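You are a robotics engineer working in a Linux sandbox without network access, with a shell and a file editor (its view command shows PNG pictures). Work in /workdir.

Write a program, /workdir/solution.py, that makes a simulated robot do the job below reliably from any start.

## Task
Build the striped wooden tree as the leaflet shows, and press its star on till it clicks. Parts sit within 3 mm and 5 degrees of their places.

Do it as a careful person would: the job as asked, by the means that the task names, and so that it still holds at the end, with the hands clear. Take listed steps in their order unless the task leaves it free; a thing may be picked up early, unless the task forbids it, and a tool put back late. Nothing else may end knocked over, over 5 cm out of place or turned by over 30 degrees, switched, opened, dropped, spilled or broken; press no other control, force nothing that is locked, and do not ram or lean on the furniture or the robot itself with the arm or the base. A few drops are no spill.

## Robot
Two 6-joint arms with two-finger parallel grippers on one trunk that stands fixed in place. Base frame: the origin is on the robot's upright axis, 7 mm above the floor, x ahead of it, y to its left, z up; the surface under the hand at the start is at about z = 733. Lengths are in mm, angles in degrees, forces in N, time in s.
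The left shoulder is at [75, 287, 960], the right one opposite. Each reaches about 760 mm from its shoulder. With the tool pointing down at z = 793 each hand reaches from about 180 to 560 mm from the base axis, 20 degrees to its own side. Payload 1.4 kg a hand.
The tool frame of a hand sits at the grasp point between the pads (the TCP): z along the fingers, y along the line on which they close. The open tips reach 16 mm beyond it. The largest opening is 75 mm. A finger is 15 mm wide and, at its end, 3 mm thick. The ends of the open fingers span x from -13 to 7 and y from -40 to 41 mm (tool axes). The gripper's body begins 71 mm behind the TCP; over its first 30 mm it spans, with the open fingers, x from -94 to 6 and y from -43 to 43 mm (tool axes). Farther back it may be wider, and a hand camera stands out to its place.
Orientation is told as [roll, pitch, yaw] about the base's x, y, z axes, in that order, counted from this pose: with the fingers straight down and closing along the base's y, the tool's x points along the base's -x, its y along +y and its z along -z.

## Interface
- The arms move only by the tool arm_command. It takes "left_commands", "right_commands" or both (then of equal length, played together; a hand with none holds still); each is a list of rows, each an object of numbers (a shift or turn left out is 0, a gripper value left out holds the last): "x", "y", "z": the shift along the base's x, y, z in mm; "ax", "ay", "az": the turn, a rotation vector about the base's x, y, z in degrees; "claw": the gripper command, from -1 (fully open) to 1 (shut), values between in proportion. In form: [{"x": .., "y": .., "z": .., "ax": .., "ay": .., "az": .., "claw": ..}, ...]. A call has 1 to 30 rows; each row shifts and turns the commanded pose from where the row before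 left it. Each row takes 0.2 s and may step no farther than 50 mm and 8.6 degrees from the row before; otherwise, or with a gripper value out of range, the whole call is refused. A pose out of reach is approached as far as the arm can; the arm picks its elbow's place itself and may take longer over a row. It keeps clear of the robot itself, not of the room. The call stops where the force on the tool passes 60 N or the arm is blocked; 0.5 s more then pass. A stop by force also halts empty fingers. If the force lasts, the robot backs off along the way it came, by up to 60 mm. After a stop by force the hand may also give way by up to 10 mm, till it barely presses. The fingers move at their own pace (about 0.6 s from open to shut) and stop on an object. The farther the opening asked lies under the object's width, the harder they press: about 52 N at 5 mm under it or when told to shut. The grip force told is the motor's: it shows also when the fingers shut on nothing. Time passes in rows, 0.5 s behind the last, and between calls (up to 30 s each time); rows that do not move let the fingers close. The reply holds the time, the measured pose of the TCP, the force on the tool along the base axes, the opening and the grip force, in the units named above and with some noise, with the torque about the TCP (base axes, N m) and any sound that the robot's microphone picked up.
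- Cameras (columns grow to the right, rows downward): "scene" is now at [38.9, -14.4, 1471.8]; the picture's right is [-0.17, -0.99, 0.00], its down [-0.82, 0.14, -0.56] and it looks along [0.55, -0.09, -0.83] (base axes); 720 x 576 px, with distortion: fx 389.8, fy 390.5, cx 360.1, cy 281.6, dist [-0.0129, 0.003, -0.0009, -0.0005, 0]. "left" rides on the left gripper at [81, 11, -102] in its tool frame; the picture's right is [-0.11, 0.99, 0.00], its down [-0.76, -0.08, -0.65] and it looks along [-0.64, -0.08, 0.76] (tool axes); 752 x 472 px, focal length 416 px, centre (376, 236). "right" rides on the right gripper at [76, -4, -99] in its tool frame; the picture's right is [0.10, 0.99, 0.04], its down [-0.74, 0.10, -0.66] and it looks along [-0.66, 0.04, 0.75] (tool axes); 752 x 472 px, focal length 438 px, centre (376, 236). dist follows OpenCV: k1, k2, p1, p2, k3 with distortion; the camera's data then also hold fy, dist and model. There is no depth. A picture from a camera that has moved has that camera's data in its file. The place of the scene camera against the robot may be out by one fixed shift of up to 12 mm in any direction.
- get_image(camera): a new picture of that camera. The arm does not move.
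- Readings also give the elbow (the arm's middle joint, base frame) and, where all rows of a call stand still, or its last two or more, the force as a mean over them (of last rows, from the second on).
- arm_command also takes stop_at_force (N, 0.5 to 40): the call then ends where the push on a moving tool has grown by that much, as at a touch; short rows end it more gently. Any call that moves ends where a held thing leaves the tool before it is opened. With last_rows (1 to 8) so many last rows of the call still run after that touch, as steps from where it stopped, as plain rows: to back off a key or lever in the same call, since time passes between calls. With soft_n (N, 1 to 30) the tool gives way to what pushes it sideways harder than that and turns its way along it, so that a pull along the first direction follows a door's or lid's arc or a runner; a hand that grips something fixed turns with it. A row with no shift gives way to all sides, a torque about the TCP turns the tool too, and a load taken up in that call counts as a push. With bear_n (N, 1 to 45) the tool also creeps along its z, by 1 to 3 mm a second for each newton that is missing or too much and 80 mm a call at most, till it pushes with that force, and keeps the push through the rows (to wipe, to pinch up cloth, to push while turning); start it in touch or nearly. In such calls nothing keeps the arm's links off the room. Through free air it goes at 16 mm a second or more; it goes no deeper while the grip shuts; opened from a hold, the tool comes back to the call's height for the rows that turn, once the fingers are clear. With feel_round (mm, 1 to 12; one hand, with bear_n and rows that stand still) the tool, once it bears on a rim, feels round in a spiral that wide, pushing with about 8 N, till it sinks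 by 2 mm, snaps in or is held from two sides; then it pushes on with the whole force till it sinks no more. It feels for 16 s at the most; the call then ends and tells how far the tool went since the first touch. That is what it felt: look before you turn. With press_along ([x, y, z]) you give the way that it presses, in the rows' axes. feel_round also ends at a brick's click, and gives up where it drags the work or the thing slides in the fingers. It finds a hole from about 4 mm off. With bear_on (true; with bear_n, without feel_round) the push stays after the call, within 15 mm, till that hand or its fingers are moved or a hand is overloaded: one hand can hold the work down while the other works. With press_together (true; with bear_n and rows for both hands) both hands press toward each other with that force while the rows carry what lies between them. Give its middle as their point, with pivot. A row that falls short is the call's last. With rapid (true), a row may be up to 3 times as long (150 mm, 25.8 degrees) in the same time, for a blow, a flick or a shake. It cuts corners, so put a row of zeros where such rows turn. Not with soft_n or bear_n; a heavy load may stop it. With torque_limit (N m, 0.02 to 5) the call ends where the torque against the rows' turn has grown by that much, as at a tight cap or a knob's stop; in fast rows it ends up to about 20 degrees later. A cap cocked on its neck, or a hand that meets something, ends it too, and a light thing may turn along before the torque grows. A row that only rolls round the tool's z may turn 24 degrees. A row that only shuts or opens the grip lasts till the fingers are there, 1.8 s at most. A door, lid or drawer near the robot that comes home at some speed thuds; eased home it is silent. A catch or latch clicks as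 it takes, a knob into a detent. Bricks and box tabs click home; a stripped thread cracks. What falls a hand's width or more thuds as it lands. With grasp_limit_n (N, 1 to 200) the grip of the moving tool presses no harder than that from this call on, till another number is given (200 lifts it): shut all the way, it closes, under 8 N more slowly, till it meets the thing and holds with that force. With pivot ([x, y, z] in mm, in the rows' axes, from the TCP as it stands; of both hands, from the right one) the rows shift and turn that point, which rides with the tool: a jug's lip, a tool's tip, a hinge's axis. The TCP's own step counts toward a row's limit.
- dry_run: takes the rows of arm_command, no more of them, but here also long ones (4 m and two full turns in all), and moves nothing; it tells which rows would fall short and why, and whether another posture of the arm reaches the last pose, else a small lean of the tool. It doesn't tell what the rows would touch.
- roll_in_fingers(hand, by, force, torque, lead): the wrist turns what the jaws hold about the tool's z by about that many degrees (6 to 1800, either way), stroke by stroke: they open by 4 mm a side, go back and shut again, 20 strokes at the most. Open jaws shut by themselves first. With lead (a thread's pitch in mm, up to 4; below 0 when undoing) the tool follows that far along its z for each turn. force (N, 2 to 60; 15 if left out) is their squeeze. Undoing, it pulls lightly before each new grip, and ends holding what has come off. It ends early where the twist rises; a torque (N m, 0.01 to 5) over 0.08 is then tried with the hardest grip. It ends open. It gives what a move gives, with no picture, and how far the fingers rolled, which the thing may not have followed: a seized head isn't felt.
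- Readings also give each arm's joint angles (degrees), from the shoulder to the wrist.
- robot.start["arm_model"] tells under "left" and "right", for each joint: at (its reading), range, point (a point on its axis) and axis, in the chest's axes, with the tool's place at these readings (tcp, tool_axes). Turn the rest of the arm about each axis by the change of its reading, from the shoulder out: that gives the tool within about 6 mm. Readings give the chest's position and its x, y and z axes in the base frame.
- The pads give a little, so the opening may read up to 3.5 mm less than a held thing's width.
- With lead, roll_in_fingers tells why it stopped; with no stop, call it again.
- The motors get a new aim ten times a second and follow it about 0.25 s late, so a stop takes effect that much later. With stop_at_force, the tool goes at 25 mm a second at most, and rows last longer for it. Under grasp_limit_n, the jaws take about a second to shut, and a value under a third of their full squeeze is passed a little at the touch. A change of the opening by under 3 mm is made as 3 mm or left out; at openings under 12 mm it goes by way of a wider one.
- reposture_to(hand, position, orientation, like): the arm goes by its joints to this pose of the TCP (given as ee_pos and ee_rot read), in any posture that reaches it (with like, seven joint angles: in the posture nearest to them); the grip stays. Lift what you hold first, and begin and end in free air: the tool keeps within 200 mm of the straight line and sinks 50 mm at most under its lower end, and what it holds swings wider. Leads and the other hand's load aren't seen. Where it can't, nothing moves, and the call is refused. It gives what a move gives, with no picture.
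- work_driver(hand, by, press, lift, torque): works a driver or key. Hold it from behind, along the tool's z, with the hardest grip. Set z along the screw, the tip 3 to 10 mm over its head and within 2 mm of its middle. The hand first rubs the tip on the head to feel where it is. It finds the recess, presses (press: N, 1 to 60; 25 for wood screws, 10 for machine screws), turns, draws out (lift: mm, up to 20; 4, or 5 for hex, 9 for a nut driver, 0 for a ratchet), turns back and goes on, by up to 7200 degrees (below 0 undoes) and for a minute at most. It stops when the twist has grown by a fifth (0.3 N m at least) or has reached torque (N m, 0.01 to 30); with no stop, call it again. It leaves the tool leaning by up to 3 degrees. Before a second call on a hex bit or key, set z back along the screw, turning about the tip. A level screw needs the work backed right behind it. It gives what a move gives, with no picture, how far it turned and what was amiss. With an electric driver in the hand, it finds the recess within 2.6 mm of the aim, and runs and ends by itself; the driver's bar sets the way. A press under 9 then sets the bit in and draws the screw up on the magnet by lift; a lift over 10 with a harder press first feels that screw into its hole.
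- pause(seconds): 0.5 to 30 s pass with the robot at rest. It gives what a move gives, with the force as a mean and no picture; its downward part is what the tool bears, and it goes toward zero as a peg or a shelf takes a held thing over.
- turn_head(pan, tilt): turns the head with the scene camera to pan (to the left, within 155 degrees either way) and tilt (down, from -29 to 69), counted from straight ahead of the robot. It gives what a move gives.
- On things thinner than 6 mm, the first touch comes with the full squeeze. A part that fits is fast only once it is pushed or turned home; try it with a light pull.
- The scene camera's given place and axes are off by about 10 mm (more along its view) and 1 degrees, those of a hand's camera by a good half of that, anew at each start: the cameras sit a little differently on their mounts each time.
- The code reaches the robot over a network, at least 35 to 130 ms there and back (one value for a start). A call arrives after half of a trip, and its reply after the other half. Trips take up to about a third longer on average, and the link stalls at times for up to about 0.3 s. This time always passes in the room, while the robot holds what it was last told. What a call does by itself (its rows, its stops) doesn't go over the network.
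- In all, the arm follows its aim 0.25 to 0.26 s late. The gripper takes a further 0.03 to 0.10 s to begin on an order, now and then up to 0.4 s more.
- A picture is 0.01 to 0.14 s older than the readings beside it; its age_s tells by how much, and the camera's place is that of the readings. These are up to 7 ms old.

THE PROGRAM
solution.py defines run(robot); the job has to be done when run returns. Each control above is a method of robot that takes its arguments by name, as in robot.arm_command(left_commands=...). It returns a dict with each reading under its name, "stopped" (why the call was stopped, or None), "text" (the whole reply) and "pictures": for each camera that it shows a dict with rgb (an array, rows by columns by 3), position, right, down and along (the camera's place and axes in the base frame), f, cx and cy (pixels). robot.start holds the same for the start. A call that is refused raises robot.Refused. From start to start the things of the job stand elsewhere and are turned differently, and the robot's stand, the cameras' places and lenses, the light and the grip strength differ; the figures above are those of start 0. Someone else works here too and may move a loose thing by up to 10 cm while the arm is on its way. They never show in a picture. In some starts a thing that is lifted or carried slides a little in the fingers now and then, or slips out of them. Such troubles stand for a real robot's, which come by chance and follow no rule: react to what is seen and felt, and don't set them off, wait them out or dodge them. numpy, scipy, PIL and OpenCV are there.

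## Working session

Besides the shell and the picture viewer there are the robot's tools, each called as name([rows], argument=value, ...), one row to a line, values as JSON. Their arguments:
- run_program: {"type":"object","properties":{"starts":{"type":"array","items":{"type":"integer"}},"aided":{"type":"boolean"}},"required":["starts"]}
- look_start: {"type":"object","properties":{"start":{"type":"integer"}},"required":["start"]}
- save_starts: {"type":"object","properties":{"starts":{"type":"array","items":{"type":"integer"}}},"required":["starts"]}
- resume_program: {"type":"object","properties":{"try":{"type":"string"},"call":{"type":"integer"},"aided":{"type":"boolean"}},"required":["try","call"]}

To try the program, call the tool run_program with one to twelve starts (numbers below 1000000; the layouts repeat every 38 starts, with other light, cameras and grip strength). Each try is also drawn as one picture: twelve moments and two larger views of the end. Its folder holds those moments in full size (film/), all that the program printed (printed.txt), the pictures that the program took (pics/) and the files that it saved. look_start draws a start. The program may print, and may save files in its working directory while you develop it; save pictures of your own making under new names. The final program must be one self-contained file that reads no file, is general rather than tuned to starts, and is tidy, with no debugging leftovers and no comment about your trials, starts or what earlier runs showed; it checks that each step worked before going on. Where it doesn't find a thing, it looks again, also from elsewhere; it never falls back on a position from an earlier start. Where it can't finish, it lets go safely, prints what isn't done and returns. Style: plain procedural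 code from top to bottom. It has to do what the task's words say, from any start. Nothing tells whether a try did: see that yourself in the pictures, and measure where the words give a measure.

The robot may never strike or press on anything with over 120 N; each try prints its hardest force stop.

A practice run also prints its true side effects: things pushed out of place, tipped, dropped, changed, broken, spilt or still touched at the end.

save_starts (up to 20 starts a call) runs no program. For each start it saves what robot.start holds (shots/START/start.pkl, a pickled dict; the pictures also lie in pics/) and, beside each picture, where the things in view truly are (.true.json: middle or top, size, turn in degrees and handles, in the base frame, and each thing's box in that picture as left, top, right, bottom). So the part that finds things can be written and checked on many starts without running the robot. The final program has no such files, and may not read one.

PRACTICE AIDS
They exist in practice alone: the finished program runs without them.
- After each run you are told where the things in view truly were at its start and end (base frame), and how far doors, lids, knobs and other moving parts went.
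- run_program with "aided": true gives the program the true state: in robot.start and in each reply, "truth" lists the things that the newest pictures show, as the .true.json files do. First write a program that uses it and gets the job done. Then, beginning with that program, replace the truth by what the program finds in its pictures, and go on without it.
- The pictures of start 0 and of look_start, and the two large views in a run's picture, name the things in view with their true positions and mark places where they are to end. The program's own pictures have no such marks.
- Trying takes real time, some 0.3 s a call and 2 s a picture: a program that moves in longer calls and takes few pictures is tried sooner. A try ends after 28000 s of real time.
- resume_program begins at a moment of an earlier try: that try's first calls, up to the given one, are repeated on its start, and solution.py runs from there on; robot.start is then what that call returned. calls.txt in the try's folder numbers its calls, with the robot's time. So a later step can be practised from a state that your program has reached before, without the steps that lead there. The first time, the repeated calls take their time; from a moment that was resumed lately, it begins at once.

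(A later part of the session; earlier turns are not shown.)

```bash
cd /workdir && cat src/h_task.py
```

```text
# ---------------------------------------------------------------- looking

DISTINCT_FIRST = ["green", "teal", "blue", "purple", "red", "pink", "star", "orange", "foot", "trunk", "cream"]


def look(world, camera):
    """Takes a picture and corrects the state by every part in it; view.seen tells which were as expected."""
    view = take_view(world, camera)
    if view is None:
        raise Setback(f"the {camera} camera doesn't see the board")
    names = [name for name in DISTINCT_FIRST if name in known_parts(world)]
    view.seen = {name: follow(world, view, name) for name in names}
    if any(view.seen.values()):
        view.seen.update({name: follow(world, view, name) for name in names if view.seen[name] is False})
    if any(view.seen[name] for name in riders(world, "foot")):
        view.seen["foot"] = True
    return view


def halt_at(world, hand, posture):
    go(world, hand, posture, WIDEST)
    send(world, hand, [slack(world.arms[hand])])


def look_from(world, hand, posture):
    halt_at(world, hand, posture)
    return look(world, hand)


def look_at(world, hand, name):
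    """Makes sure of a loose part's place with a hand's camera, also if it was moved a little."""
    expected = middle_of(world, name, where(world, name))
    loosen(world, name, [3, 3, 0.3, 0, 0, 3])
    if name in world.doubted:
        forget(world, name)
    view = look(world, hand)
    if view.seen.get(name, False) is False and not search(world, view, name):
        world.mirages.append((name, expected))
        forget(world, name)
        raise Setback(f"the {name} part is not where it was")


def forget(world, name):
    """A part has to be found anew; the foot is kept clear of at its old place till then."""
    world.missing.add(name)
    if name != "foot":
        world.nodes[name].parent = world.nodes[name].pose = None


def find_missing(world, view):
    for name in DISTINCT_FIRST:
        if name in world.missing and name != world.offered:
            search(world, view, name)
    if world.peg is None and world.calibrated and "star" not in world.missing:
        world.peg = inverse(world.board) @ where(world, "star")


def sits_on_tree(world, view, name):
    """Whether a part shows in its place on the post. It is then part of the tree, the star only once it has clicked."""
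    perched = name == "star" and not world.clicked
    assume(world, name, "foot", shift(z=seat_of(world, name) + 6 * perched), [0.5, 0.5, 1 + 3 * perched, 0.7, 0.7, 2.5])
    if not follow(world, view, name):
        forget(world, name)
        return False
    world.missing.discard(name)
    if perched:
        hand_over(world, name, None)
    return True


def rest(world, hand):
    go(world, hand, REST[hand])
    if world.arms[hand].opening < WIDEST - 3:
        set_fingers(world, hand, WIDEST)


def survey(world):
    """Looks over the table with the empty hands out of the way, and finds the parts that were moved."""
    for hand in sorted(HANDS, key=lambda hand: -strides(world.arms[hand].joints, REST[hand])):
        if not riders(world, hand):
            rest(world, hand)
    view = look(world, "scene")
    moved = [name for name in riders(world, None) if view.seen[name] is False]
    if "foot" in moved or world.stand is None:
        find_board(world, view)
    for name in moved:
        search(world, view, name)
    find_missing(world, view)
    if world.calibrated and world.backdrop is None and not (world.missing or world.doubted):
        note_backdrop(world, view)


def bearing(hand, point):
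    away = point[:2] - SHOULDER[hand][:2]
    return np.degrees(np.arctan2(away[Y], away[X]))


def swerve(world):
    """A turn by which a look that is repeated comes from elsewhere."""
    return world.dice.uniform(-20, 20) * min(world.setbacks, 5)


def look_over(world, hand, point, turn=0, tilt=0):
    """A picture of a spot on the table from well above it."""
    distance = 420 if "foot" in world.missing else 300
    return look_from(world, hand, viewpoint(
        world, hand, np.r_[point[:2], world.level], bearing(hand, point) + turn, tilt, distance, 35, 90))


def look_closer(world, name):
    """Makes sure from above of a part that is in doubt."""
    middle = middle_of(world, name, where(world, name))
    hand = HANDS[int(middle[Y] < 0)]
    halt_at(world, hand, viewpoint(world, hand, middle, bearing(hand, middle) + swerve(world), -10, 270))
    look_at(world, hand, name)


def side_view(world, hand, target):
    """A posture in which a hand's camera sees a point at the tree from that hand's side."""
    heading = (yaw_of(where(world, "foot")) + 90) % 180 - 180 * (hand == "left")
    return viewpoint(world, hand, target, heading, 40, 280, -15, 48)


def inspect_tree(world, name):
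    """Sees from either side whether a part that was last known over the post has come to sit on it."""
    for hand in HANDS:
        with contextlib.suppress(Setback):
            rest(world, OTHER[hand])
            target = where(world, "foot")[:3, 3] + [0, 0, seat_of(world, name) / 2 + 100]
            if sits_on_tree(world, look_from(world, hand, side_view(world, hand, target)), name):
                break
    world.offered = None


def scan(world, name):
    """Looks for a part all over the board and round it with the hands' cameras."""
    spots = carried(world.board, grid((130, -110), (0, -190, -380, 190, 380), [0]))
    for spot in spots:
        hand = HANDS[int(spot[Y] < 0)]
        with contextlib.suppress(Setback):
            rest(world, OTHER[hand])
            find_missing(world, look_over(world, hand, spot, tilt=-10))
        if name not in world.missing:
            return
    world.setbacks += 4
    world.offered = name if name == next_part(world) else None
    raise Setback(f"the {name} part can't be found")


def calibrate(world):
    """Shows the parts to each hand's camera from several sides, so that the filter learns the arms' errors."""
    for hand in HANDS:
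        places = np.array([where(world, name)[:2, 3] for name in known_parts(world)])
        nearest = places[length(places - SHOULDER[hand][:2] * [1, 0.6] - [330, 0]).argsort()[:4]]
        for point, turn, tilt in zip(nearest, (0, 50, -50, 0), (-10, -5, -5, 15)):
            find_missing(world, look_over(world, hand, (point + nearest.mean(0)) / 2, turn, tilt))
        rest(world, hand)
    world.calibrated = True


# ---------------------------------------------------------------- taking and putting down

def approach(world, hand, name, grasp, opening):
    """Brings the tool, step by step and looking each time, to a pose on a loose part."""
    middle = middle_of(world, name, where(world, name))
    heading = yaw_of(where(world, name) @ grasp @ DOWN) + swerve(world)
    halt_at(world, hand, viewpoint(world, hand, middle, heading, 0, 240 + SHAPES[name].size[Z] / 2))
    for close in (False, True):
        planned = where(world, name)
        look_at(world, hand, name)
        tool = where(world, name) @ grasp
        if abs(way_between(planned, where(world, name))).max() > 10:
            raise Setback(f"the {name} part lies elsewhere than was thought")
        if close:
            slide(world, hand, shift(z=1) @ tool)
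        else:
            go(world, hand, readings_for(world, hand, backed_off(tool)), opening)
    loosen(world, name, [2, 2, 0.3, 0, 0, 1])
    if look(world, hand).seen[name] is False:
        back_off(world, hand)
        raise Setback(f"the {name} part is not at the fingers")
    settle(world, hand, hand, where(world, name) @ grasp, [1.5, 1.5, 2, 2, 2, 2])


def pick(world, plan):
    """Takes a part and lifts it, unless it is on the post already."""
    hand, name = plan.hand, plan.name
    world.offered, world.offers = name if on_post(world, name) else None, 0
    approach(world, hand, name, plan.grasp, plan.opening)
    set_fingers(world, hand, 0)
    if not -5 < world.arms[hand].opening - plan.width < 10:
        set_fingers(world, hand, max(plan.opening, world.arms[hand].opening + 10))
        back_off(world, hand)
        forget(world, name)
        raise Setback(f"the fingers did not close on the {name} part")
    hand_over(world, name, hand)
    centre_in_fingers(world, name)
    if not world.offered:
        slide(world, hand, shift(z=50) @ where(world, hand))
        if not check_hold(world, hand, name):
            world.offers = MOST_OFFERS


def centre_in_fingers(world, name):
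    """Closing pads turn a part's faces flat against them and push it to their middle."""
    node = world.nodes[name]
    across = node.pose[:3, abs(node.pose[Y, :3]).argmax()]
    squaring = Rotation.align_vectors([[0, np.sign(across[Y]), 0]], [across])[0].as_matrix()
    squared = shift(z=8) @ pose(axes=squaring) @ shift(z=-8) @ node.pose
    centred = shift(y=-middle_of(world, name, squared)[Y]) @ squared
    assume(world, name, node.parent, centred, [2.5, 0.7, 2, 1, 3, 1.3])


def check_hold(world, hand, name):
    """Sees that a part is still in the fingers, and tells whether it is clear how it sits there."""
    loosen(world, name, [1.5, 0.2, 1.5, 0.3, 2, 0.3], where(world, hand))
    view = look(world, hand)
    if world.arms[hand].opening < 2:
        raise Setback(f"the {name} part has slipped from the fingers")
    return view.seen[name] or follow_slid(world, view, hand, name) is not False


def follow_slid(world, view, hand, name):
    """Finds a held part again that may have slid in the fingers."""
    loosen(world, name, [7, 2, 7, 5, 10, 5], where(world, hand))
    return follow(world, view, name)


def let_go(world, hand, name, gap=20):
    """Opens the fingers and backs away; a finger that lies under the part is first drawn out lengthwise."""
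    opening = clear_opening(world, name, inverse(world.nodes[name].pose), gap)
    hand_over(world, name, None)
    set_fingers(world, hand, max(opening, world.arms[hand].opening + gap))
    if abs(where(world, hand)[Z, Y]) > 0.5:
        slide(world, hand, where(world, hand) @ shift(z=-25), 5)
    back_off(world, hand)


def put_down(world, hand, name, places):
    """Sets the held part down at the best of the places, as squarely as the hand can."""
    grasps = inverse(world.nodes[name].pose) @ EASED
    costs, poses = setting_down(world, hand, name, grasps, *places)
    if not np.isfinite(costs.min()):
        raise Setback(f"the {name} part can't be set down")
    eased = np.isfinite(costs).argmax()
    goal = poses[eased] @ grasps[eased] @ world.nodes[name].pose
    go(world, hand, readings_for(world, hand, shift(z=45) @ goal @ inverse(world.nodes[name].pose)))
    sure = check_hold(world, hand, name)
    slide(world, hand, goal @ inverse(world.nodes[name].pose), 8)
    if where(world, name)[Z, 3] - goal[Z, 3] > 12 + 2 * world.setbacks:
        slide(world, hand, shift(z=35) @ where(world, hand))
        raise Setback(f"something lies where the {name} part is to be set down")
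    settle(world, hand, name, goal, [8, 8, 2, 3, 3, 5])
    frame = where(world, name)
    let_go(world, hand, name, 14)
    lay(world, name, shift(*frame[:2, 3], world.level) @ spin(Z, yaw_of(frame)))
    if eased or tilt_of(goal) > 1 or not sure:
        forget(world, name)


def move(world, name, most=np.inf):
    """Moves a part to a better place, if that can be done at no more than the given cost."""
    places = places_for(world, name)
    plan = len(places[0]) and moving_grasp(world, name, places)
    if not plan or plan.cost > most:
        return False
    pick(world, plan)
    put_down(world, plan.hand, name, places)
    return True


def drag(world, name):
    """Draws a part that no grasp reaches over a free stretch, with the shut fingertips behind it or else on its top."""
    frame = where(world, name)
    ways = [way for way in 70 * unit(free_places(world, name)[:, :2, 3] - frame[:2, 3])
            if free_room(world, name, shift(*np.outer(way, (0.3, 0.6, 0.9, 1.2))) @ frame)[0].min() > 10]
    if not ways or (name == "star" and upright(world, name)):
        return False
    top = np.r_[middle_of(world, name, frame)[:2], carried(frame, SHAPES[name].corners * world.scale)[:, Z].max() + 3]
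    hand, way = HANDS[int(top[Y] < 0)], np.r_[ways[0], 0]
    behind = -way / (abs(way @ frame[:3, :3]) / (SHAPES[name].size / 2 + 9)).max()
    hook, turn, pitch, roll = grid((0, 1), range(-45, 46, 15), range(-30, 66, 5), range(-105, 106, 15)).T
    tools = (shift(*(top + np.outer(hook, behind)).T) @ spin(Z, bearing(hand, top) + turn) @ spin(Y, -pitch)
             @ spin(Z, roll) @ DOWN @ shift(z=-17))
    costs = reaching(world, hand, name, tools, 0) + reaching(world, hand, name, pose(way) @ tools, 0)
    costs += abs(pitch) / 40 + 5 * (1 - hook)
    if not np.isfinite(costs.min()):
        return False
    approach(world, hand, name, inverse(frame) @ tools[costs.argmin()], 0)
    pressing = shift(z=-18) @ where(world, hand)
    slide(world, hand, pressing)
    slide(world, hand, pose(way) @ pressing, 6, start=pressing)
    back_off(world, hand)
    forget(world, name)
    return True


def make_way(world, name):
    """Gets a part to where it can be taken: by moving it, or else a neighbour that is in the way."""
    distances = {other: length(where(world, other)[:2, 3] - where(world, name)[:2, 3]) for other in riders(world, None)}
    neighbours = [other for other in sorted(distances, key=distances.get)[1:] if distances[other] < 200]
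    if not (move(world, name) or drag(world, name)
            or any(move(world, other, most) for most in (HOPELESS, np.inf) for other in neighbours)):
        world.doubted.add(name)
        raise Setback(f"the {name} part lies where it can't be taken")


# ---------------------------------------------------------------- building

def watch_post(world, hand, name):
    """Brings the other hand's camera to where it sees the held part and the top of the post."""
    world.offered = name
    ahead = (where(world, name) - where(world, hand))[:3, 3] * [0.4, 0.4, 0]
    target = where(world, "foot")[:3, 3] + ahead + [0, 0, POST_TOP * world.scale]
    go(world, OTHER[hand], side_view(world, OTHER[hand], target))


def over_post(world, name, height):
    """The pose of a held part in line with the post, at a height above the foot's underside."""
    foot = where(world, "foot")
    return foot @ shift(z=height) @ spin(Z, 180 * (foot[:3, X] @ where(world, name)[:3, X] < 0))


def sunk(world, name):
    """How far a part's underside is below the top of the post."""
    return POST_TOP * world.scale - seen_from(world, "foot", name)[0][Z, 3]


def off_axis(world, name):
    return length(seen_from(world, "foot", name)[0][:2, 3])


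def on_post(world, name):
    return name != "foot" and sunk(world, name) > 5.5 and off_axis(world, name) < 6


def watch(world, hand, name):
    """Measures the held part against the post with both hands' cameras."""
    loosen(world, "foot", [1, 1, 0.1, 0, 0, 1])
    sure = check_hold(world, hand, name)
    view = look(world, OTHER[hand])
    if not view.seen["foot"]:
        raise Setback("the foot is not where it was")
    if view.seen[name] is False:
        view.seen[name] = follow_slid(world, view, hand, name)
    if not (sure or view.seen[name]):
        raise Setback(f"the {name} part does not sit in the fingers as it should")


def shoulder_turn(world, hand, drop):
    """The turn of the shoulder alone that lowers a held part; at the post's height it goes straight down."""
    return np.eye(6)[1] * np.degrees(drop / (length(where(world, "foot")[:2, 3] - SHOULDER[hand][:2]) - 20))


def to_wrist(world, hand, name):
    """The way from a held part to the wrist. Pushed from below, the soft wrist lets the part skid the other way."""
    return (true_links(world, hand, world.arms[hand].joints)[3] - where(world, name))[:3, 3]


def poised(world, hand, name):
    """The pose of a held part just over the post, set back and leaning so that the dip makes it right."""
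    goal = over_post(world, name, POST_TOP * world.scale + POISE)
    outward = spin(Z, bearing(hand, goal[:3, 3]) - yaw_of(goal))
    lever = to_wrist(world, hand, name) @ (goal @ outward)[:3, :2]
    back = np.clip(lever / 90, -1, 1) * [0.6, 1.2] * (2 + world.offers) / 3
    return goal @ outward @ shift(*back) @ spin(Y, -shoulder_turn(world, hand, POISE + DIP)[1]) @ inverse(outward)


def line_up(world, hand, name):
    """Brings the held part's hole just over the post."""
    top, grasp = POST_TOP * world.scale, inverse(world.nodes[name].pose)
    way = 180 * threading(world, hand, name, grasp[None]).argmin()
    go(world, hand, readings_for(world, hand, where(world, "foot") @ shift(z=top + HOVER) @ spin(Z, way) @ grasp))
    watch_post(world, hand, name)
    for leeway in np.linspace(1, 1.6, 8):
        watch(world, hand, name)
        goal = poised(world, hand, name)
        miss = way_between(where(world, name), goal)
        if max(length(miss[:2]) / (0.7 if world.offers > 1 else 1), abs(miss[Z]) / 5, *abs(miss[3:]) / 2) < leeway:
            return
        if length(miss[:3]) > 8:
            slide(world, hand, goal @ inverse(world.nodes[name].pose), 8)
        settle(world, hand, name, goal, [0.6, 0.6, 3.5, 1.2, 1.2, 1.2])
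    raise Setback(f"the {name} part does not come in line with the post")


def wiggle(world, hand, name, force):
    """Pushes the held part lightly down, and to all sides in turn."""
    arm = world.arms[hand]
    angles = np.arctan2(*to_wrist(world, hand, name)[[Y, X]]) + np.radians(np.r_[0, range(0, 361, 45)])
    ways = np.vstack([np.c_[np.cos(angles) / 2, np.sin(angles) / 2, -np.ones(len(angles))], [0, 0, -1], [0, 0, 0]])
    send(world, hand, slack(arm) + lead_for(hand, arm.joints, world.nodes[name].pose[:3, 3], force * ways))


def dip(world, hand, name):
    """Lowers the held part onto the top of the post, with a wiggle where it catches on the tip."""
    arm = world.arms[hand]
    stickiness, forces, caught = arm.stickiness, [3, 4, 5], False
    for _ in range(7):
        depth = sunk(world, name)
        if depth > DIP - 3 or off_axis(world, name) > 7 + max(depth, 0):
            break
        if caught and forces:
            wiggle(world, hand, name, forces.pop(0))
            caught = False
        else:
            drop = min(DIP - depth, 11)
            push_joints(world, hand, shoulder_turn(world, hand, drop))
            caught = sunk(world, name) > -2 and (sunk(world, name) < depth + drop / 2 or off_axis(world, name) > 2.5)
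    arm.stickiness = np.minimum(arm.stickiness, stickiness + 0.1)
    if sunk(world, name) > 5 and off_axis(world, name) > 2.5:
        height = POST_TOP * world.scale - max(sunk(world, name), DIP)
        settle(world, hand, name, over_post(world, name, height), [2, 2, 3, 2.5, 2.5, 3])


def lead_down(world, hand, name):
    """Leads the held part down the post as far as the hand can follow, or till it binds; let go, it slides on."""
    grasp, top = inverse(world.nodes[name].pose), POST_TOP * world.scale
    first, last = sunk(world, name), top - lowest_hold(world, hand, name, grasp) - 1
    with contextlib.suppress(Setback):
        for depth in np.linspace(first, last, max(int((last - first) / 45 + 1.9), 1))[1:]:
            slide(world, hand, over_post(world, name, top - depth) @ grasp, 10)
            if sunk(world, name) < depth - 18:
                break


def press_home(world, hand):
    """Gives the star short, straight pushes, each firmer than the last, till it has clicked."""
    arm = world.arms[hand]
    start = slack(arm)
    lead = lead_for(hand, arm.joints + arm.error, world.nodes["star"].pose[:3, 3], [0, 0, -1])
    for peak in STAR_PUSHES:
        forces = np.interp(range(24), (0, 8, 10, 12, 14, 23), (0, STAR_PUSHES[0], peak, peak, STAR_PUSHES[0], 0))
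        with contextlib.suppress(Setback):
            send(world, hand, start + np.outer(forces, lead))
        if world.clicked or arm.opening < 2:
            break


def thread(world, hand, name):
    """Puts the held part onto the post and leads it down, or presses it home if it is the star."""
    world.offers += 1
    if on_post(world, name):
        watch_post(world, hand, name)
    else:
        line_up(world, hand, name)
    try:
        dip(world, hand, name)
        watch(world, hand, name)
        if not on_post(world, name):
            raise Setback(f"the {name} part did not go onto the post")
    except Setback:
        slide(world, hand, over_post(world, name, POST_TOP * world.scale + HOVER) @ inverse(world.nodes[name].pose), 8)
        raise
    if name == "star":
        press_home(world, hand)
    else:
        lead_down(world, hand, name)
    let_go(world, hand, name)
    forget(world, name)
    loosen(world, "foot", [3, 3, 0.1, 0, 0, 3])
    if not any(sits_on_tree(world, look(world, camera), name) for camera in (OTHER[hand], hand)):
        raise Setback(f"the {name} part does not show in its place")
    if name == "star" and not world.clicked:
        raise Setback("the star did not click")


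def advance(world, name):
    """Does the next step toward getting a part onto the tree, whichever that is."""
    for hand in HANDS:
        for held in riders(world, hand):
            if (held == name and world.offers < MOST_OFFERS
                    and np.isfinite(threading(world, hand, name, inverse(world.nodes[name].pose)[None]).min())):
                return thread(world, hand, name)
            return put_down(world, hand, held, places_for(world, held))
    if "foot" in world.missing:
        return scan(world, "foot")
    if not world.calibrated:
        return calibrate(world)
    if name in world.missing and name == world.offered:
        return inspect_tree(world, name)
    if name in world.missing or (world.missing and world.stand is None and not world.setbacks):
        return scan(world, min(world.missing, key=ORDER.index))
    foot = where(world, "foot")
    if world.stand is None or abs(way_between(world.stand, foot)[:2]).max() > 35 or tilt_of(foot) > 4:
        move(world, "foot", np.inf if tilt_of(foot) > 4 else effort_after(world, "foot", foot) - 10)
        world.stand = where(world, "foot")
        return None
    plan = direct_grasp(world, name)
    if plan:
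        return pick(world, plan)
    return look_closer(world, name) if name in world.doubted else make_way(world, name)


def note_losses(world):
    """What has slipped from the fingers has to be found again."""
    for hand in HANDS:
        for name in riders(world, hand):
            send(world, hand, [slack(world.arms[hand])])
            if world.arms[hand].opening < 2:
                frame = where(world, name)
                lay(world, name, shift(*frame[:2, 3], world.level) @ spin(Z, yaw_of(frame)))
                forget(world, name)


def raise_arms(world):
    for hand in HANDS:
        raised = joints_for(hand, shift(z=50) @ world.arms[hand].aim)
        glide(world, hand, [np.clip(raised, LOWEST + 4, HIGHEST - 4), REST[hand]], 50)


def add_part(world, name):
    """Works till a part is on the tree, and tells whether it is."""
    world.setbacks, world.body_margin, steps = 0, BODY_MARGIN, 0
    while steps < MOST_STEPS and world.setbacks < MOST_SETBACKS:
        steps += 1
        try:
            if world.board is None:
                raise_arms(world)
            if world.setbacks:
                note_losses(world)
            if world.setbacks or not any(riders(world, hand) for hand in HANDS):
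                survey(world)
            if next_part(world) == name:
                advance(world, name)
        except (Setback, world.robot.Refused) as setback:
            print(f"Trying again: {setback}")
            world.setbacks += 1
        if next_part(world) != name:
            return True
    return False


def stand_clear(world):
    """Sets down what is still held and takes the hands away."""
    for hand in HANDS:
        for name in riders(world, hand):
            with contextlib.suppress(Setback):
                if not on_post(world, name):
                    put_down(world, hand, name, places_for(world, name))
        with contextlib.suppress(Setback):
            for name in riders(world, hand):
                let_go(world, hand, name)
            rest(world, hand)


def run(robot):
    world = new_world(robot)
    finished = all(add_part(world, name) for name in ORDER)
    if world.board is not None:
        stand_clear(world)
    if finished:
        print("The tree is built and its star has clicked on.")
    else:
        print("Not done; not on the tree:", ", ".join(ORDER[ORDER.index(next_part(world)):]))
```

```bash
cd /workdir && cat src/f_qgrasp.py; W=170 sh dev/log.sh 041_start269 | awk '$1>=105 && $1<=275' | cut -c1-170 | head -120
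```

```text
# ---------------------------------------------------------------- choosing grasps and places

# Turns and leans by which the hand may meet a part askew, the mildest first.
ASKEW = [grid([0], [0]), grid((-18, 18), [0]), grid((-35, 35), [0]), grid((-20, 0, 20), (-12, 12)),
         grid((-45, -25, 0, 25, 45), (-20, 20))]
# Turns about the pads and lifts by which the hand may be eased where it can't set a part down squarely.
EASED = spin(Y, [0, 0, 0, -12, 12, -30, 30]) @ shift(z=-np.array([0, 5, 12, 20, 20, 35, 35]))
HOPELESS = 60


def upright(world, name):
    return tilt_of(where(world, name)) < 35


def loose_parts(world):
    return [name for name in ORDER if name in riders(world, None)]


def next_part(world):
    return next((name for name in ORDER if name not in riders(world, "foot")), None)


def grasps_for(world, name, turn=0, lean=0):
    """Poses of the tool in a part's frame, with the pads at two of the faces that stand upright."""
    top = where(world, name)[Z, :3]
    top = np.sign(top) * (abs(top) == abs(top).max())
    along = np.eye(3)[Z if top[X] or (name == "star" and top[Y]) else X]
    axes = np.c_[along, np.cross(top, along), top]
    long, _, high = abs(SHAPES[name].size @ axes) * world.scale
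    resting = pose((0, 0, SHAPES[name].size[Z] * world.scale / 2), axes) @ shift(z=-high / 2)
    sides, tilts = (0, 180), (-28, -20, -10, 0, 10, 20, 28, 35, 41, 46)
    if name == "foot":
        sides, spots, tilts, height = (0, 90, 180, 270), [0], (0, 15, 30, 45, 60), high - 20
    elif name == "star" and top[Z]:
        spots, height = [0], STAR_MIDDLE * world.scale - 2
    elif name == "star":  # lying flat, it is taken in the notches under its arms
        spots, tilts, height = [-7], (10, 20, 25, 30, 35, 41), 10.5
    elif name == "trunk":
        sides, spots, tilts, height = (0, 90, 180, 270), (-10, 0, 10), tilts + (50, 53), high - 4
    else:
        spots = np.linspace(-1, 1, 5) * max(long / 2 - 20 - abs(turn) / 3, 4)
        height = 12.5 if top[Z] > 0 else high - 1.5
    side, spot, tilt = grid(sides, spots, tilts).T
    spot = spot * np.where(side % 180, 0.5, np.cos(np.radians(side)))
    return (resting @ spin(Z, side) @ shift(spot, 0, height + abs(lean) / 5) @ spin(Z, turn) @ spin(X, lean)
            @ spin(Y, -tilt) @ DOWN @ shift(z=-8))


def grip_width(world, name, grasp):
    """How wide a part is between the pads."""
    size = {"foot": [13.5, 6.6, 0], "star": [STAR_WAIST, STAR_THICKNESS, 0]}.get(name, SHAPES[name].size)
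    return np.take(size, abs(grasp[..., :3, Y]).argmax(-1)) * world.scale


def clear_opening(world, name, grasps, gap):
    """The opening at which the fingers can leave a part; held by its waist, the star's arms are in their way."""
    by_the_waist = name == "star" and (abs(grasps[..., X, Y]) > 0.7).any()
    return WIDEST if by_the_waist else grip_width(world, name, grasps).max() + gap


def seat_of(world, name):
    """The height at which a part sits on the foot."""
    stack = sum(SHAPES[lower].size[Z] for lower in ORDER[:ORDER.index(name)])
    return world.scale * (PLATE_HEIGHT + stack + STAR_GAP * (name == "star"))


def lowest_hold(world, hand, name, grasps):
    """How far down the post a part can be led before the post's top would meet the hand."""
    balls = hand_balls(WIDEST)
    middles, radii = carried(grasps, balls[:, :3]), balls[:, 3]
    over = (abs(middles[..., X]) < 12 + radii) & (abs(middles[..., Y]) < 9 + radii)
    roof = np.where(over, middles[..., Z] - radii, np.inf).min(-1)
    return np.maximum(seat_of(world, name), POST_TOP * world.scale - roof + 3)


def softness(hand, postures):
    """How far the tool's command has to lead for each newton with which it pushes down."""
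    pushing = postures + lead_for(hand, postures, (0, 0, 0), (0, 0, -1))
    return length((links(hand, pushing)[-1] - links(hand, postures)[-1])[:, :3, 3])


def threading(world, hand, name, grasps):
    """For each way round and each grasp, the cost of leading the part down the post, and of pressing the star."""
    low = lowest_hold(world, hand, name, grasps)
    costs = np.tile(((low - seat_of(world, name)) / 25) ** 1.5, (2, 1))
    for way, height in itertools.product((0, 1), (POST_TOP * world.scale + HOVER, low)):
        postures = readings_for(world, hand, where(world, "foot") @ shift(z=height) @ spin(Z, 180 * way) @ grasps)
        costs[way] += cramp(world, hand, postures, 45, 2, 8, ignored=["foot", name] + riders(world, "foot"), both_arms=False)
        if name == "star":
            costs[way] += 0.6 * np.maximum(softness(hand, postures) - 4.5, 0)
    return np.where((grasps[:, Z, Z] < -0.4) & (abs(grasps[:, Z, Y]) < 0.1), costs, np.inf)


def backed_off(tool, distance=65):
    """Where the tool waits over a grasp."""
    return shift(*np.moveaxis(distance * unit([0, 0, 2] - tool[..., :3, Z]), -1, 0)) @ tool


def reaching(world, hand, name, tools, opening, lowest=6):
    """For each tool pose at a part, the cost of coming down to it with open fingers; only their tips may graze."""
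    balls = hand_balls(opening)
    heights = carried(tools, balls[:, :3])[..., Z] - balls[:, 3] - world.level
    costs = np.where(heights[:, balls[:, Z] < -20].min(1) > lowest, 0, np.inf)
    for distance, least, ample, share in ((0, 3, 14, 1), (32, 3, 14, 0.1), (65, 6, 20, 1)):
        usable = np.isfinite(costs)
        postures = readings_for(world, hand, backed_off(tools[usable], distance))
        costs[usable] += share * cramp(world, hand, postures, opening, least, ample, both_arms=False,
                                       ignored=[name, "table"])
    return costs


def swings_free(world, name, approaches, grasps):
    """Whether a part that is met askew touches nothing as the closing fingers turn it square."""
    frame, steps = where(world, name), [step_between(np.eye(4), swing) for swing in approaches @ inverse(grasps)]
    return np.all([free_room(world, name, np.array([nudged(frame, share * step) for step in steps]))[0] > 4
                   for share in (0.4, 0.8, 1.15)], 0)


def best_grasp(world, name, onward, askew=ASKEW):
    """The best way to take a part, given the cost of what each hand is to do with each grasp; or None."""
    grasps = grasps_for(world, name)
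    after = {hand: onward(hand, grasps) for hand in HANDS}
    for level, slants in enumerate(askew):
        plans = []
        for hand, (turn, lean) in itertools.product(HANDS, slants):
            usable = np.flatnonzero(np.isfinite(after[hand]))
            if len(usable):
                approaches = grasps_for(world, name, turn, lean)[usable]
                openings = np.minimum(grip_width(world, name, grasps[usable]) + 20 + abs(turn) / 2, WIDEST)
                costs = reaching(world, hand, name, where(world, name) @ approaches, openings.max())
                costs += after[hand][usable] + 3 * level
                if level and np.isfinite(costs).any():
                    costs[~swings_free(world, name, approaches, grasps[usable])] = np.inf
                i = costs.argmin()
                plans.append(SimpleNamespace(name=name, hand=hand, grasp=approaches[i], opening=openings[i],
                                             width=grip_width(world, name, grasps[usable[i]]), cost=costs[i]))
        if any(np.isfinite(plan.cost) for plan in plans):
            return min(plans, key=lambda plan: plan.cost)
    return None


def direct_grasp(world, name):
    """A way to take a part so that it can go straight onto the post."""
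    return best_grasp(world, name, lambda hand, grasps: threading(world, hand, name, grasps).min(0), ASKEW[:1])


def effort(world, name):
    """How hard it is to get a part from where it lies onto the post."""
    plan = direct_grasp(world, name) or best_grasp(world, name, lambda _, grasps: np.where(grasps[:, Z, Z] < -0.55, 15, 40))
    return plan.cost if plan else HOPELESS


def free_room(world, name, places):
    """For each place of a part, how far it would lie from the other things and from the board's rim."""
    points = part_points(world, name)
    points = points[points[:, Z] < 70]
    rim = (BOARD_HALF * world.scale - abs(carried(inverse(world.board) @ places, points)[..., :2])).min((1, 2))
    if name == "foot":
        points = np.vstack([points, part_points(world, SLATS[0]) + [0, 0, seat_of(world, SLATS[0])]])
    boxes = [box for other in known_parts(world) if other not in [name] + riders(world, name)
             for box in part_boxes(world, other)]
    if world.peg is not None:
        boxes.append(box_round(world.board @ world.peg, grid((-24, 24), (-24, 24), (0, 10))))
    gaps = [box_gaps(carried(places, points), box).min(1) for box in boxes]
    return np.min(gaps + [np.full(len(places), 200)], 0), rim


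def free_places(world, name):
    """Different free places on the board for a part, the likeliest first; the foot's suit both hands."""
    if name == "foot":
        x, y, yaw = grid(range(300, 531, 10), range(-120, 121, 10), range(-36, 37, 12)).T
        reach = np.hypot(x - SHOULDER["left"][X], abs(y) + SHOULDER["left"][Y])
        costs = np.maximum(reach - 440, 0) / 30 + ramp(x, 360, 300) + abs(yaw) / 20
    else:
        x, y, side, yaw = grid(range(270, 581, 20), range(-460, 461, 20), (-1, 1), (-30, 0, 30)).T
        away = np.c_[x - SHOULDER["left"][X], y - side * SHOULDER["left"][Y]]
        costs = abs(length(away) - 410) / 60 + abs(yaw) / 40 + length(np.c_[x, y] - where(world, name)[:2, 3]) / 200
        yaw = yaw + np.degrees(np.arctan2(away[:, Y], away[:, X]))
    places = shift(x, y, world.level) @ spin(Z, yaw)
    gaps, rim = free_room(world, name, places)
    costs = np.where((gaps > 9) & (rim > 5), costs + 4 * ramp(gaps, 55, 9) ** 2, np.inf)
    chosen = []
    while len(chosen) < 14 and np.isfinite(costs.min()):
        i = costs.argmin()
        chosen.append(i)
        costs[np.hypot(np.hypot(x - x[i], y - y[i]), yaw - yaw[i]) < (40 if name == "foot" else 70)] = np.inf
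    return places[chosen]


def effort_after(world, name, place):
    """The effort that a part at this place leaves: for the foot that of the whole tree, else of the next steps."""
    future = copy.copy(world)
    future.nodes = copy.deepcopy(world.nodes)
    future.nodes[name].parent, future.nodes[name].pose = None, place
    if name != "foot":
        return sum(effort(future, part) for part in loose_parts(future) if part in (name, next_part(world)))
    total = 0
    for part in ORDER:
        total += effort(future, part) if part in loose_parts(future) else 0
        future.nodes[part].parent, future.nodes[part].pose = "foot", shift(z=seat_of(world, part))
    return total


def places_for(world, name):
    """Places for a part, each with its cost."""
    places = free_places(world, name)
    costs = np.arange(len(places)) / 3
    if name == "star":  # it may also be laid flat, with its top toward the robot
        flat = places @ shift(z=-world.level) @ spin(Z, -90) @ lying(world, name, spin(X, 90))
        roomy = free_room(world, name, flat)[0] > 9
        places, costs = np.vstack([places, flat[roomy]]), np.r_[costs, costs[roomy] + 10]
    return places, costs + [effort_after(world, name, place) for place in places]


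def slants_for(name, grasps):
    """The slants at which a part may be let go, each with its cost for each grasp.

    A block that can't be set upright is let go on an edge, so that it tips over one face further."""
    if name in SLATS:
        needed = np.select([grasps[:, Z, Z] > 0.6, abs(grasps[:, Z, Y]) > 0.7], [113, 36], 0)
        return [(spin(X, roll), np.where(needed == abs(roll), 6 * abs(grasps[:, X, Z]) * (needed > 0), np.inf))
                for roll in {*needed, *-needed}]
    on_edge = {"trunk": [*spin(X, [31, -31, 149, -149]), *spin(Y, [41, -41, 139, -139])],
               "star": spin(X, [6, -6]), "foot": []}[name]
    return [(np.eye(4), np.zeros(len(grasps)))] + [(slant, np.full(len(grasps), 5.0)) for slant in on_edge]


def setting_down(world, hand, name, grasps, places, costs):
    """For each grasp, the least cost of setting a part down and the part's pose then."""
    poses, totals = [], []
    for (place, cost), way, (slant, extra) in itertools.product(zip(places, costs), (0, 180), slants_for(name, grasps)):
        poses.append(place @ spin(Z, way) @ shift(z=-world.level) @ lying(world, name, slant))
        tools = poses[-1] @ grasps
        totals.append(np.where(tools[:, Z, Z] < -0.25, cost + extra, np.inf))
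        usable = np.isfinite(totals[-1])
        if usable.any():
            gap, lowest = (6, 1) if tilt_of(slant) else (14, 6)
            opening = clear_opening(world, name, grasps[usable], gap)
            totals[-1][usable] += reaching(world, hand, name, tools[usable], opening, lowest)
    if not poses:
        raise Setback(f"there is no free place for the {name} part")
    return np.min(totals, 0), np.array(poses)[np.argmin(totals, 0)]


def moving_grasp(world, name, places):
    """A way to take a part so that it can be set down at one of the places."""
    return best_grasp(world, name, lambda hand, grasps: setting_down(world, hand, name, grasps, *places)[0])
 105   198  look left 3  
 106   202  slid [-3.  -0.1 -2.6  0.3  0.4  0.1] F [-0.8, 0.9, 0.3]
 107   202  look left 3  
 110   206  settled left True [ 1.2  0.7 -0.4  0.5 -0.7  0.4]
 111   207 fingers 0 22.0 49.9
 112   210 slid [-1.2 -0.5 -2.6 -0.2  0.3  0. ] F [-0.8, 0.0, -2.0]
 113   210 look left 3 green:1.00/1 inhand [35.2  0.2 18.7]
 113   210 thread left green
 113   210  line_up left green
 118   228   look left 8 green:0.98/1 inhand [35.2  0.2 18.4] post [-0.9  1.2 28.5  0.8  0.3  0.4]
 119   228   look right 8 green:0.97/1 inhand [35.2  0.2 18.8] post [-1.3  1.1 28.   0.6  0.3  0.4]
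 120   232   slid [-0.3  0.6 -4.7  0.5  0.6  0.2] F [1.8, -3.1, -0.1]
 121   233   settled green True [-0.4  0.5 -2.5  1.  -0.3  0.2]
 122   233   look left 7 green:0.98/2 inhand [35.   0.2 18. ] post [-0.9 -0.1  5.6  1.1 -3.3  0.1]
 123   233   look right 8 green:0.97/13 inhand [35.1  0.4 19.1] post [-1.4 -0.1  3.8  0.2 -2.8 -0. ]
 123   233  dip left green
 124   235   wiggle left green
 126   240   wiggle left green
 129   244  look left 8 green:0.92/2 inhand [35.2  0.3 18.4] post [ 5.   5.7  1.5  4.4 -4.6  0.1]
 130   244  look right 8 green:0.89/2 inhand [35.1  0.3 18.3] post [ 4.5  5.5  1.6  4.4 -4.6  0. ]
 130   244  SETBACK the green part did not go onto the post
 131   247  slid [-1.3 -0.6 -4.4  0.5  0.6 -0.1] F [-0.7, 0.8, -1.5]
 134   254 look scene 9  inhand [35.1  0.3 18.3] post [-1.8 -1.  24.9  0.5  0.6 -0.1]
 134   254 thread left green
 134   254  line_up left green
 136   261   look left 8 green:0.97/0 inhand [35.2  0.2 18.2] post [-2.1 -1.3 24.5  0.8  0.8 -0.1]
 137   261   look right 8 green:0.97/0 inhand [35.2  0.3 18.7] post [-2.4 -1.3 24.   0.7  0.7 -0. ]
 138   264   slid [-0.1  0.2 -4.8  0.5  0.6 -0.2] F [2.2, -1.8, -0.7]
 139   265   settled green True [-0.   0.  -1.9  0.8 -0.6  0.3]
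 140   265   look left 7 green:0.99/4 !trunk:0.48/1 inhand [34.9  0.2 17.8] post [-0.7  0.5  6.4  1.3 -3.7  0.4]
 141   265   look right 8 green:0.97/17 inhand [35.1  0.4 19.1] post [-1.   0.5  4.2  0.4 -2.9  0.3]
 143   268   settled green True [-0.  -0.3  0.4 -0.2 -0.  -0.2]
 144   268   look left 7 green:0.99/2 inhand [34.9  0.3 18. ] post [-1.9 -2.1  9.1 -0.6 -2.5 -0.1]
 145   268   look right 8 green:0.96/6 inhand [35.   0.3 18.7] post [-2.3 -2.2  7.9 -1.2 -1.9 -0.1]
 146   270   settled green True [ 0.3  0.2  0.1 -0.3  0.1  0.1]
 147   270   look left 7 green:0.99/2 inhand [34.9  0.2 17.8] post [-0.7 -0.1  9.3 -0.3 -2.7 -0. ]
 148   270   look right 8 green:0.97/12 inhand [35.   0.4 18.7] post [-1.3 -0.2  7.7 -1.  -1.9 -0. ]
 149   272   settled green True [-0.3 -0.2  0.7 -0.2  0.1  0. ]
 150   272   look left 7 green:0.98/2 inhand [34.9  0.2 17.8] post [-1.   0.   9.5 -0.3 -2.8  0.2]
 151   272   look right 8 green:0.97/13 inhand [35.1  0.3 18.8] post [-1.5 -0.1  7.8 -1.1 -1.9  0.1]
 152   274   settled green True [ 0.   0.2  0.5 -0.1  0.2 -0. ]
 153   274   look left 7 green:0.99/2 inhand [34.9  0.2 17.9] post [-1.  -0.1  9.2 -0.4 -2.7  0.1]
 154   274   look right 8 green:0.97/11 inhand [35.1  0.4 18.7] post [-1.5 -0.2  7.7 -1.1 -1.9  0.1]
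 154   274  dip left green
 156   277   wiggle left green
 159   281  look left 8 green:0.94/1 inhand [35.2  0.3 18.3] post [ 4.9  6.2  0.8  2.9 -2.9  0. ]
 160   281  look right 8 green:0.89/1 inhand [35.1  0.3 18.2] post [ 4.4  6.1  1.1  3.  -3.   0.1]
 160   281  SETBACK the green part did not go onto the post
 161   285  slid [-1.2  0.4 -5.1  1.   0.7 -0.1] F [-1.1, 1.0, -1.5]
 164   292 look scene 9  inhand [35.1  0.3 18.2] post [-1.5  0.2 25.1  1.   0.6 -0.1]
 164   292 thread left green
 164   292  line_up left green
 166   298   look left 8 green:0.96/0 inhand [35.2  0.2 18.2] post [-1.8  0.  24.1  1.3  0.8 -0.2]
 167   298   look right 7 green:0.97/1 inhand [35.2  0.2 18.3] post [-2.1  0.  24.1  1.4  0.8 -0.2]
 168   302   slid [-1.1  1.3 -4.3  0.5  0.6  0.2] F [2.5, -2.6, 0.8]
 173   308   settled green True [ 0.3  0.6 -2.3  0.6 -0.5  0.3]
 174   308   look left 7 green:0.99/3 inhand [34.9  0.2 17.7] post [-0.7  0.9  6.3  1.  -3.8  0.5]
 175   308   look right 7 green:0.97/14 inhand [35.2  0.2 18.6] post [-1.   1.   4.5  0.3 -2.8  0.5]
 176   310   settled green True [ 0.2  0.2 -2.9  0.3  0.2  0. ]
 177   310   look left 7 green:0.99/2 inhand [34.9  0.2 17.9] post [-1.7 -1.7  5.1 -0.1 -2.4 -0.2]
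 178   310   look right 7 green:0.97/8 inhand [35.   0.2 18.5] post [-2.2 -1.7  3.9 -0.6 -1.7 -0.1]
 178   310  dip left green
 179   312   wiggle left green
 181   316   wiggle left green
 184   320  look left 8 green:0.82/1 inhand [35.2  0.2 18.3] post [ 7.8  6.6  2.   4.9 -4.4 -0.2]
 185   320  look right 7 green:0.94/0 inhand [35.2  0.3 18.7] post [ 7.6  6.6  1.7  4.8 -4.5 -0.2]
 185   320  SETBACK the green part did not go onto the post
 186   324  slid [-1.3 -1.4 -5.6  0.7  0.6  0. ] F [1.2, -0.2, -2.2]
 189   331 look scene 9  inhand [35.2  0.3 18.7] post [-2.  -1.9 23.7  0.7  0.6 -0.1]
 189   331 put_down left green
 193   344  look left 4 green:1.00/0 inhand [35.3  0.3 18.5]
 194   347  slid [-2.3 -0.7  0.4 -0.1  0.1  0.1] F [-1.0, -0.9, 0.6]
 194   347  settled green True [-2.3 -0.8  0.4 -0.1  0.1  0.1]
 194   347  let_go left green
 195   349   fingers 36 36.5 0.1
 199   356 look scene 11  
 199   356 approach left green
 202   362  look left 5  
 203   363  fingers 42 42.7 0.0
 205   366  look left 4  
 206   369  slid [-0.6  0.9 -0.4 -0.   0.1  0.2] F [0.0, 0.3, 0.1]
 207   369  look left 2 !foot:0.09/9 
 208   371  settled left True [-0.9  0.2  0.6  0.8  0.3 -0.4]
 209   372 fingers 0 22.3 50.0
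 210   375 slid [-1.9  0.1 -3.9 -0.1  0.3  0. ] F [-0.1, 0.4, -1.4]
 211   375 look left 5 green:1.00/3 inhand [33.  -0.3 19.9]
 213   376 look scene 10 green:1.00/1 inhand [33.  -0.3 19.7]
 213   376 thread left green
 213   376  line_up left green
 218   393   look left 7 green:0.99/6 inhand [32.6 -0.3 19.3] post [-1.1  2.  30.4  2.1 -0.4  0. ]
 219   393   look right 8 green:0.97/4 inhand [32.7 -0.2 20.2] post [-1.7  1.9 28.9  1.4  0.1  0. ]
 220   397   slid [ 1.9 -0.2 -2.8  0.2  0.3  0.1] F [1.6, -2.5, -1.1]
 222   400   settled green True [ 0.1  0.3 -1.6  0.6 -0.1  0.4]
 223   400   look left 7 green:0.96/2 inhand [32.6 -0.3 19.5] post [-2.1 -0.6  6.4  0.5 -2.5  0.1]
 224   400   look right 8 green:0.97/9 inhand [32.7 -0.1 20.4] post [-1.8 -0.7  4.9 -0.2 -2.1 -0. ]
 224   400  dip left green
 225   401   wiggle left green
 227   406   wiggle left green
 230   410  look left 8 green:0.92/2 inhand [32.6 -0.2 19.6] post [ 8.6  8.   3.   5.9 -5.4  0.1]
 231   410  look right 8 green:0.86/4 inhand [32.6 -0.1 19.8] post [ 7.9  7.7  2.5  5.8 -5.   0.1]
 231   410  SETBACK the green part did not go onto the post
 232   414  slid [-2.3  1.8 -5.9  1.3  0.8 -0.2] F [-0.5, -0.3, -1.6]
 235   420 look scene 9  inhand [32.6 -0.1 19.8] post [-2.7  1.8 23.4  1.3  0.8 -0.2]
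 235   420 thread left green
 235   420  line_up left green
 237   427   look left 8 green:0.98/2 inhand [32.5 -0.2 19.2] post [-2.8  1.8 24.2  2.2  0.2 -0.4]
 238   427   look right 7 green:0.97/4 inhand [32.6 -0.2 19.9] post [-3.1  1.8 22.9  1.7  1.  -0.3]
 239   430   slid [ 0.4  0.5 -3.   0.4  0.3  0.2] F [1.3, -2.1, 0.1]
 246   439   settled green True [ 0.2 -0.2 -1.5  0.6 -0.4  0.4]
 247   439   look left 7 green:0.96/1 inhand [32.5 -0.2 19.4] post [-1.8  0.8  6.4  0.2 -2.8  0.5]
 248   439   look right 7 green:0.96/6 inhand [32.6 -0.2 20.1] post [-1.5  0.8  5.  -0.2 -2.2  0.5]
 253   446   settled green True [-0.  -0.1 -1.9  0.6 -0.3  0.3]
 254   446   look left 7 green:0.99/2 inhand [32.5 -0.2 19.4] post [-1.9 -1.2  6.3  0.1 -3.   0.2]
 255   446   look right 7 green:0.96/5 inhand [32.6 -0.2 20.1] post [-1.7 -1.2  5.1 -0.3 -2.4  0.3]
 255   446  dip left green
 257   448  look left 7 green:0.99/1 inhand [32.5 -0.2 19.4] post [-0.8  0.8 -9.6  2.1 -1.7 -0.1]
 258   448  look right 7 green:0.96/5 inhand [32.6 -0.1 20.3] post [ -0.5   0.6 -11.3   1.7  -1.1  -0. ]
 258   448  lead_down left green
 259   450   slid [ 0.5 -0.7  1.1  0.3 -0.3  0. ] F [1.2, 0.3, -0.1]
 260   453   slid [ 0.3 -1.1  1.6  0.3 -0.5 -0. ] F [0.2, -0.4, 0.3]
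```

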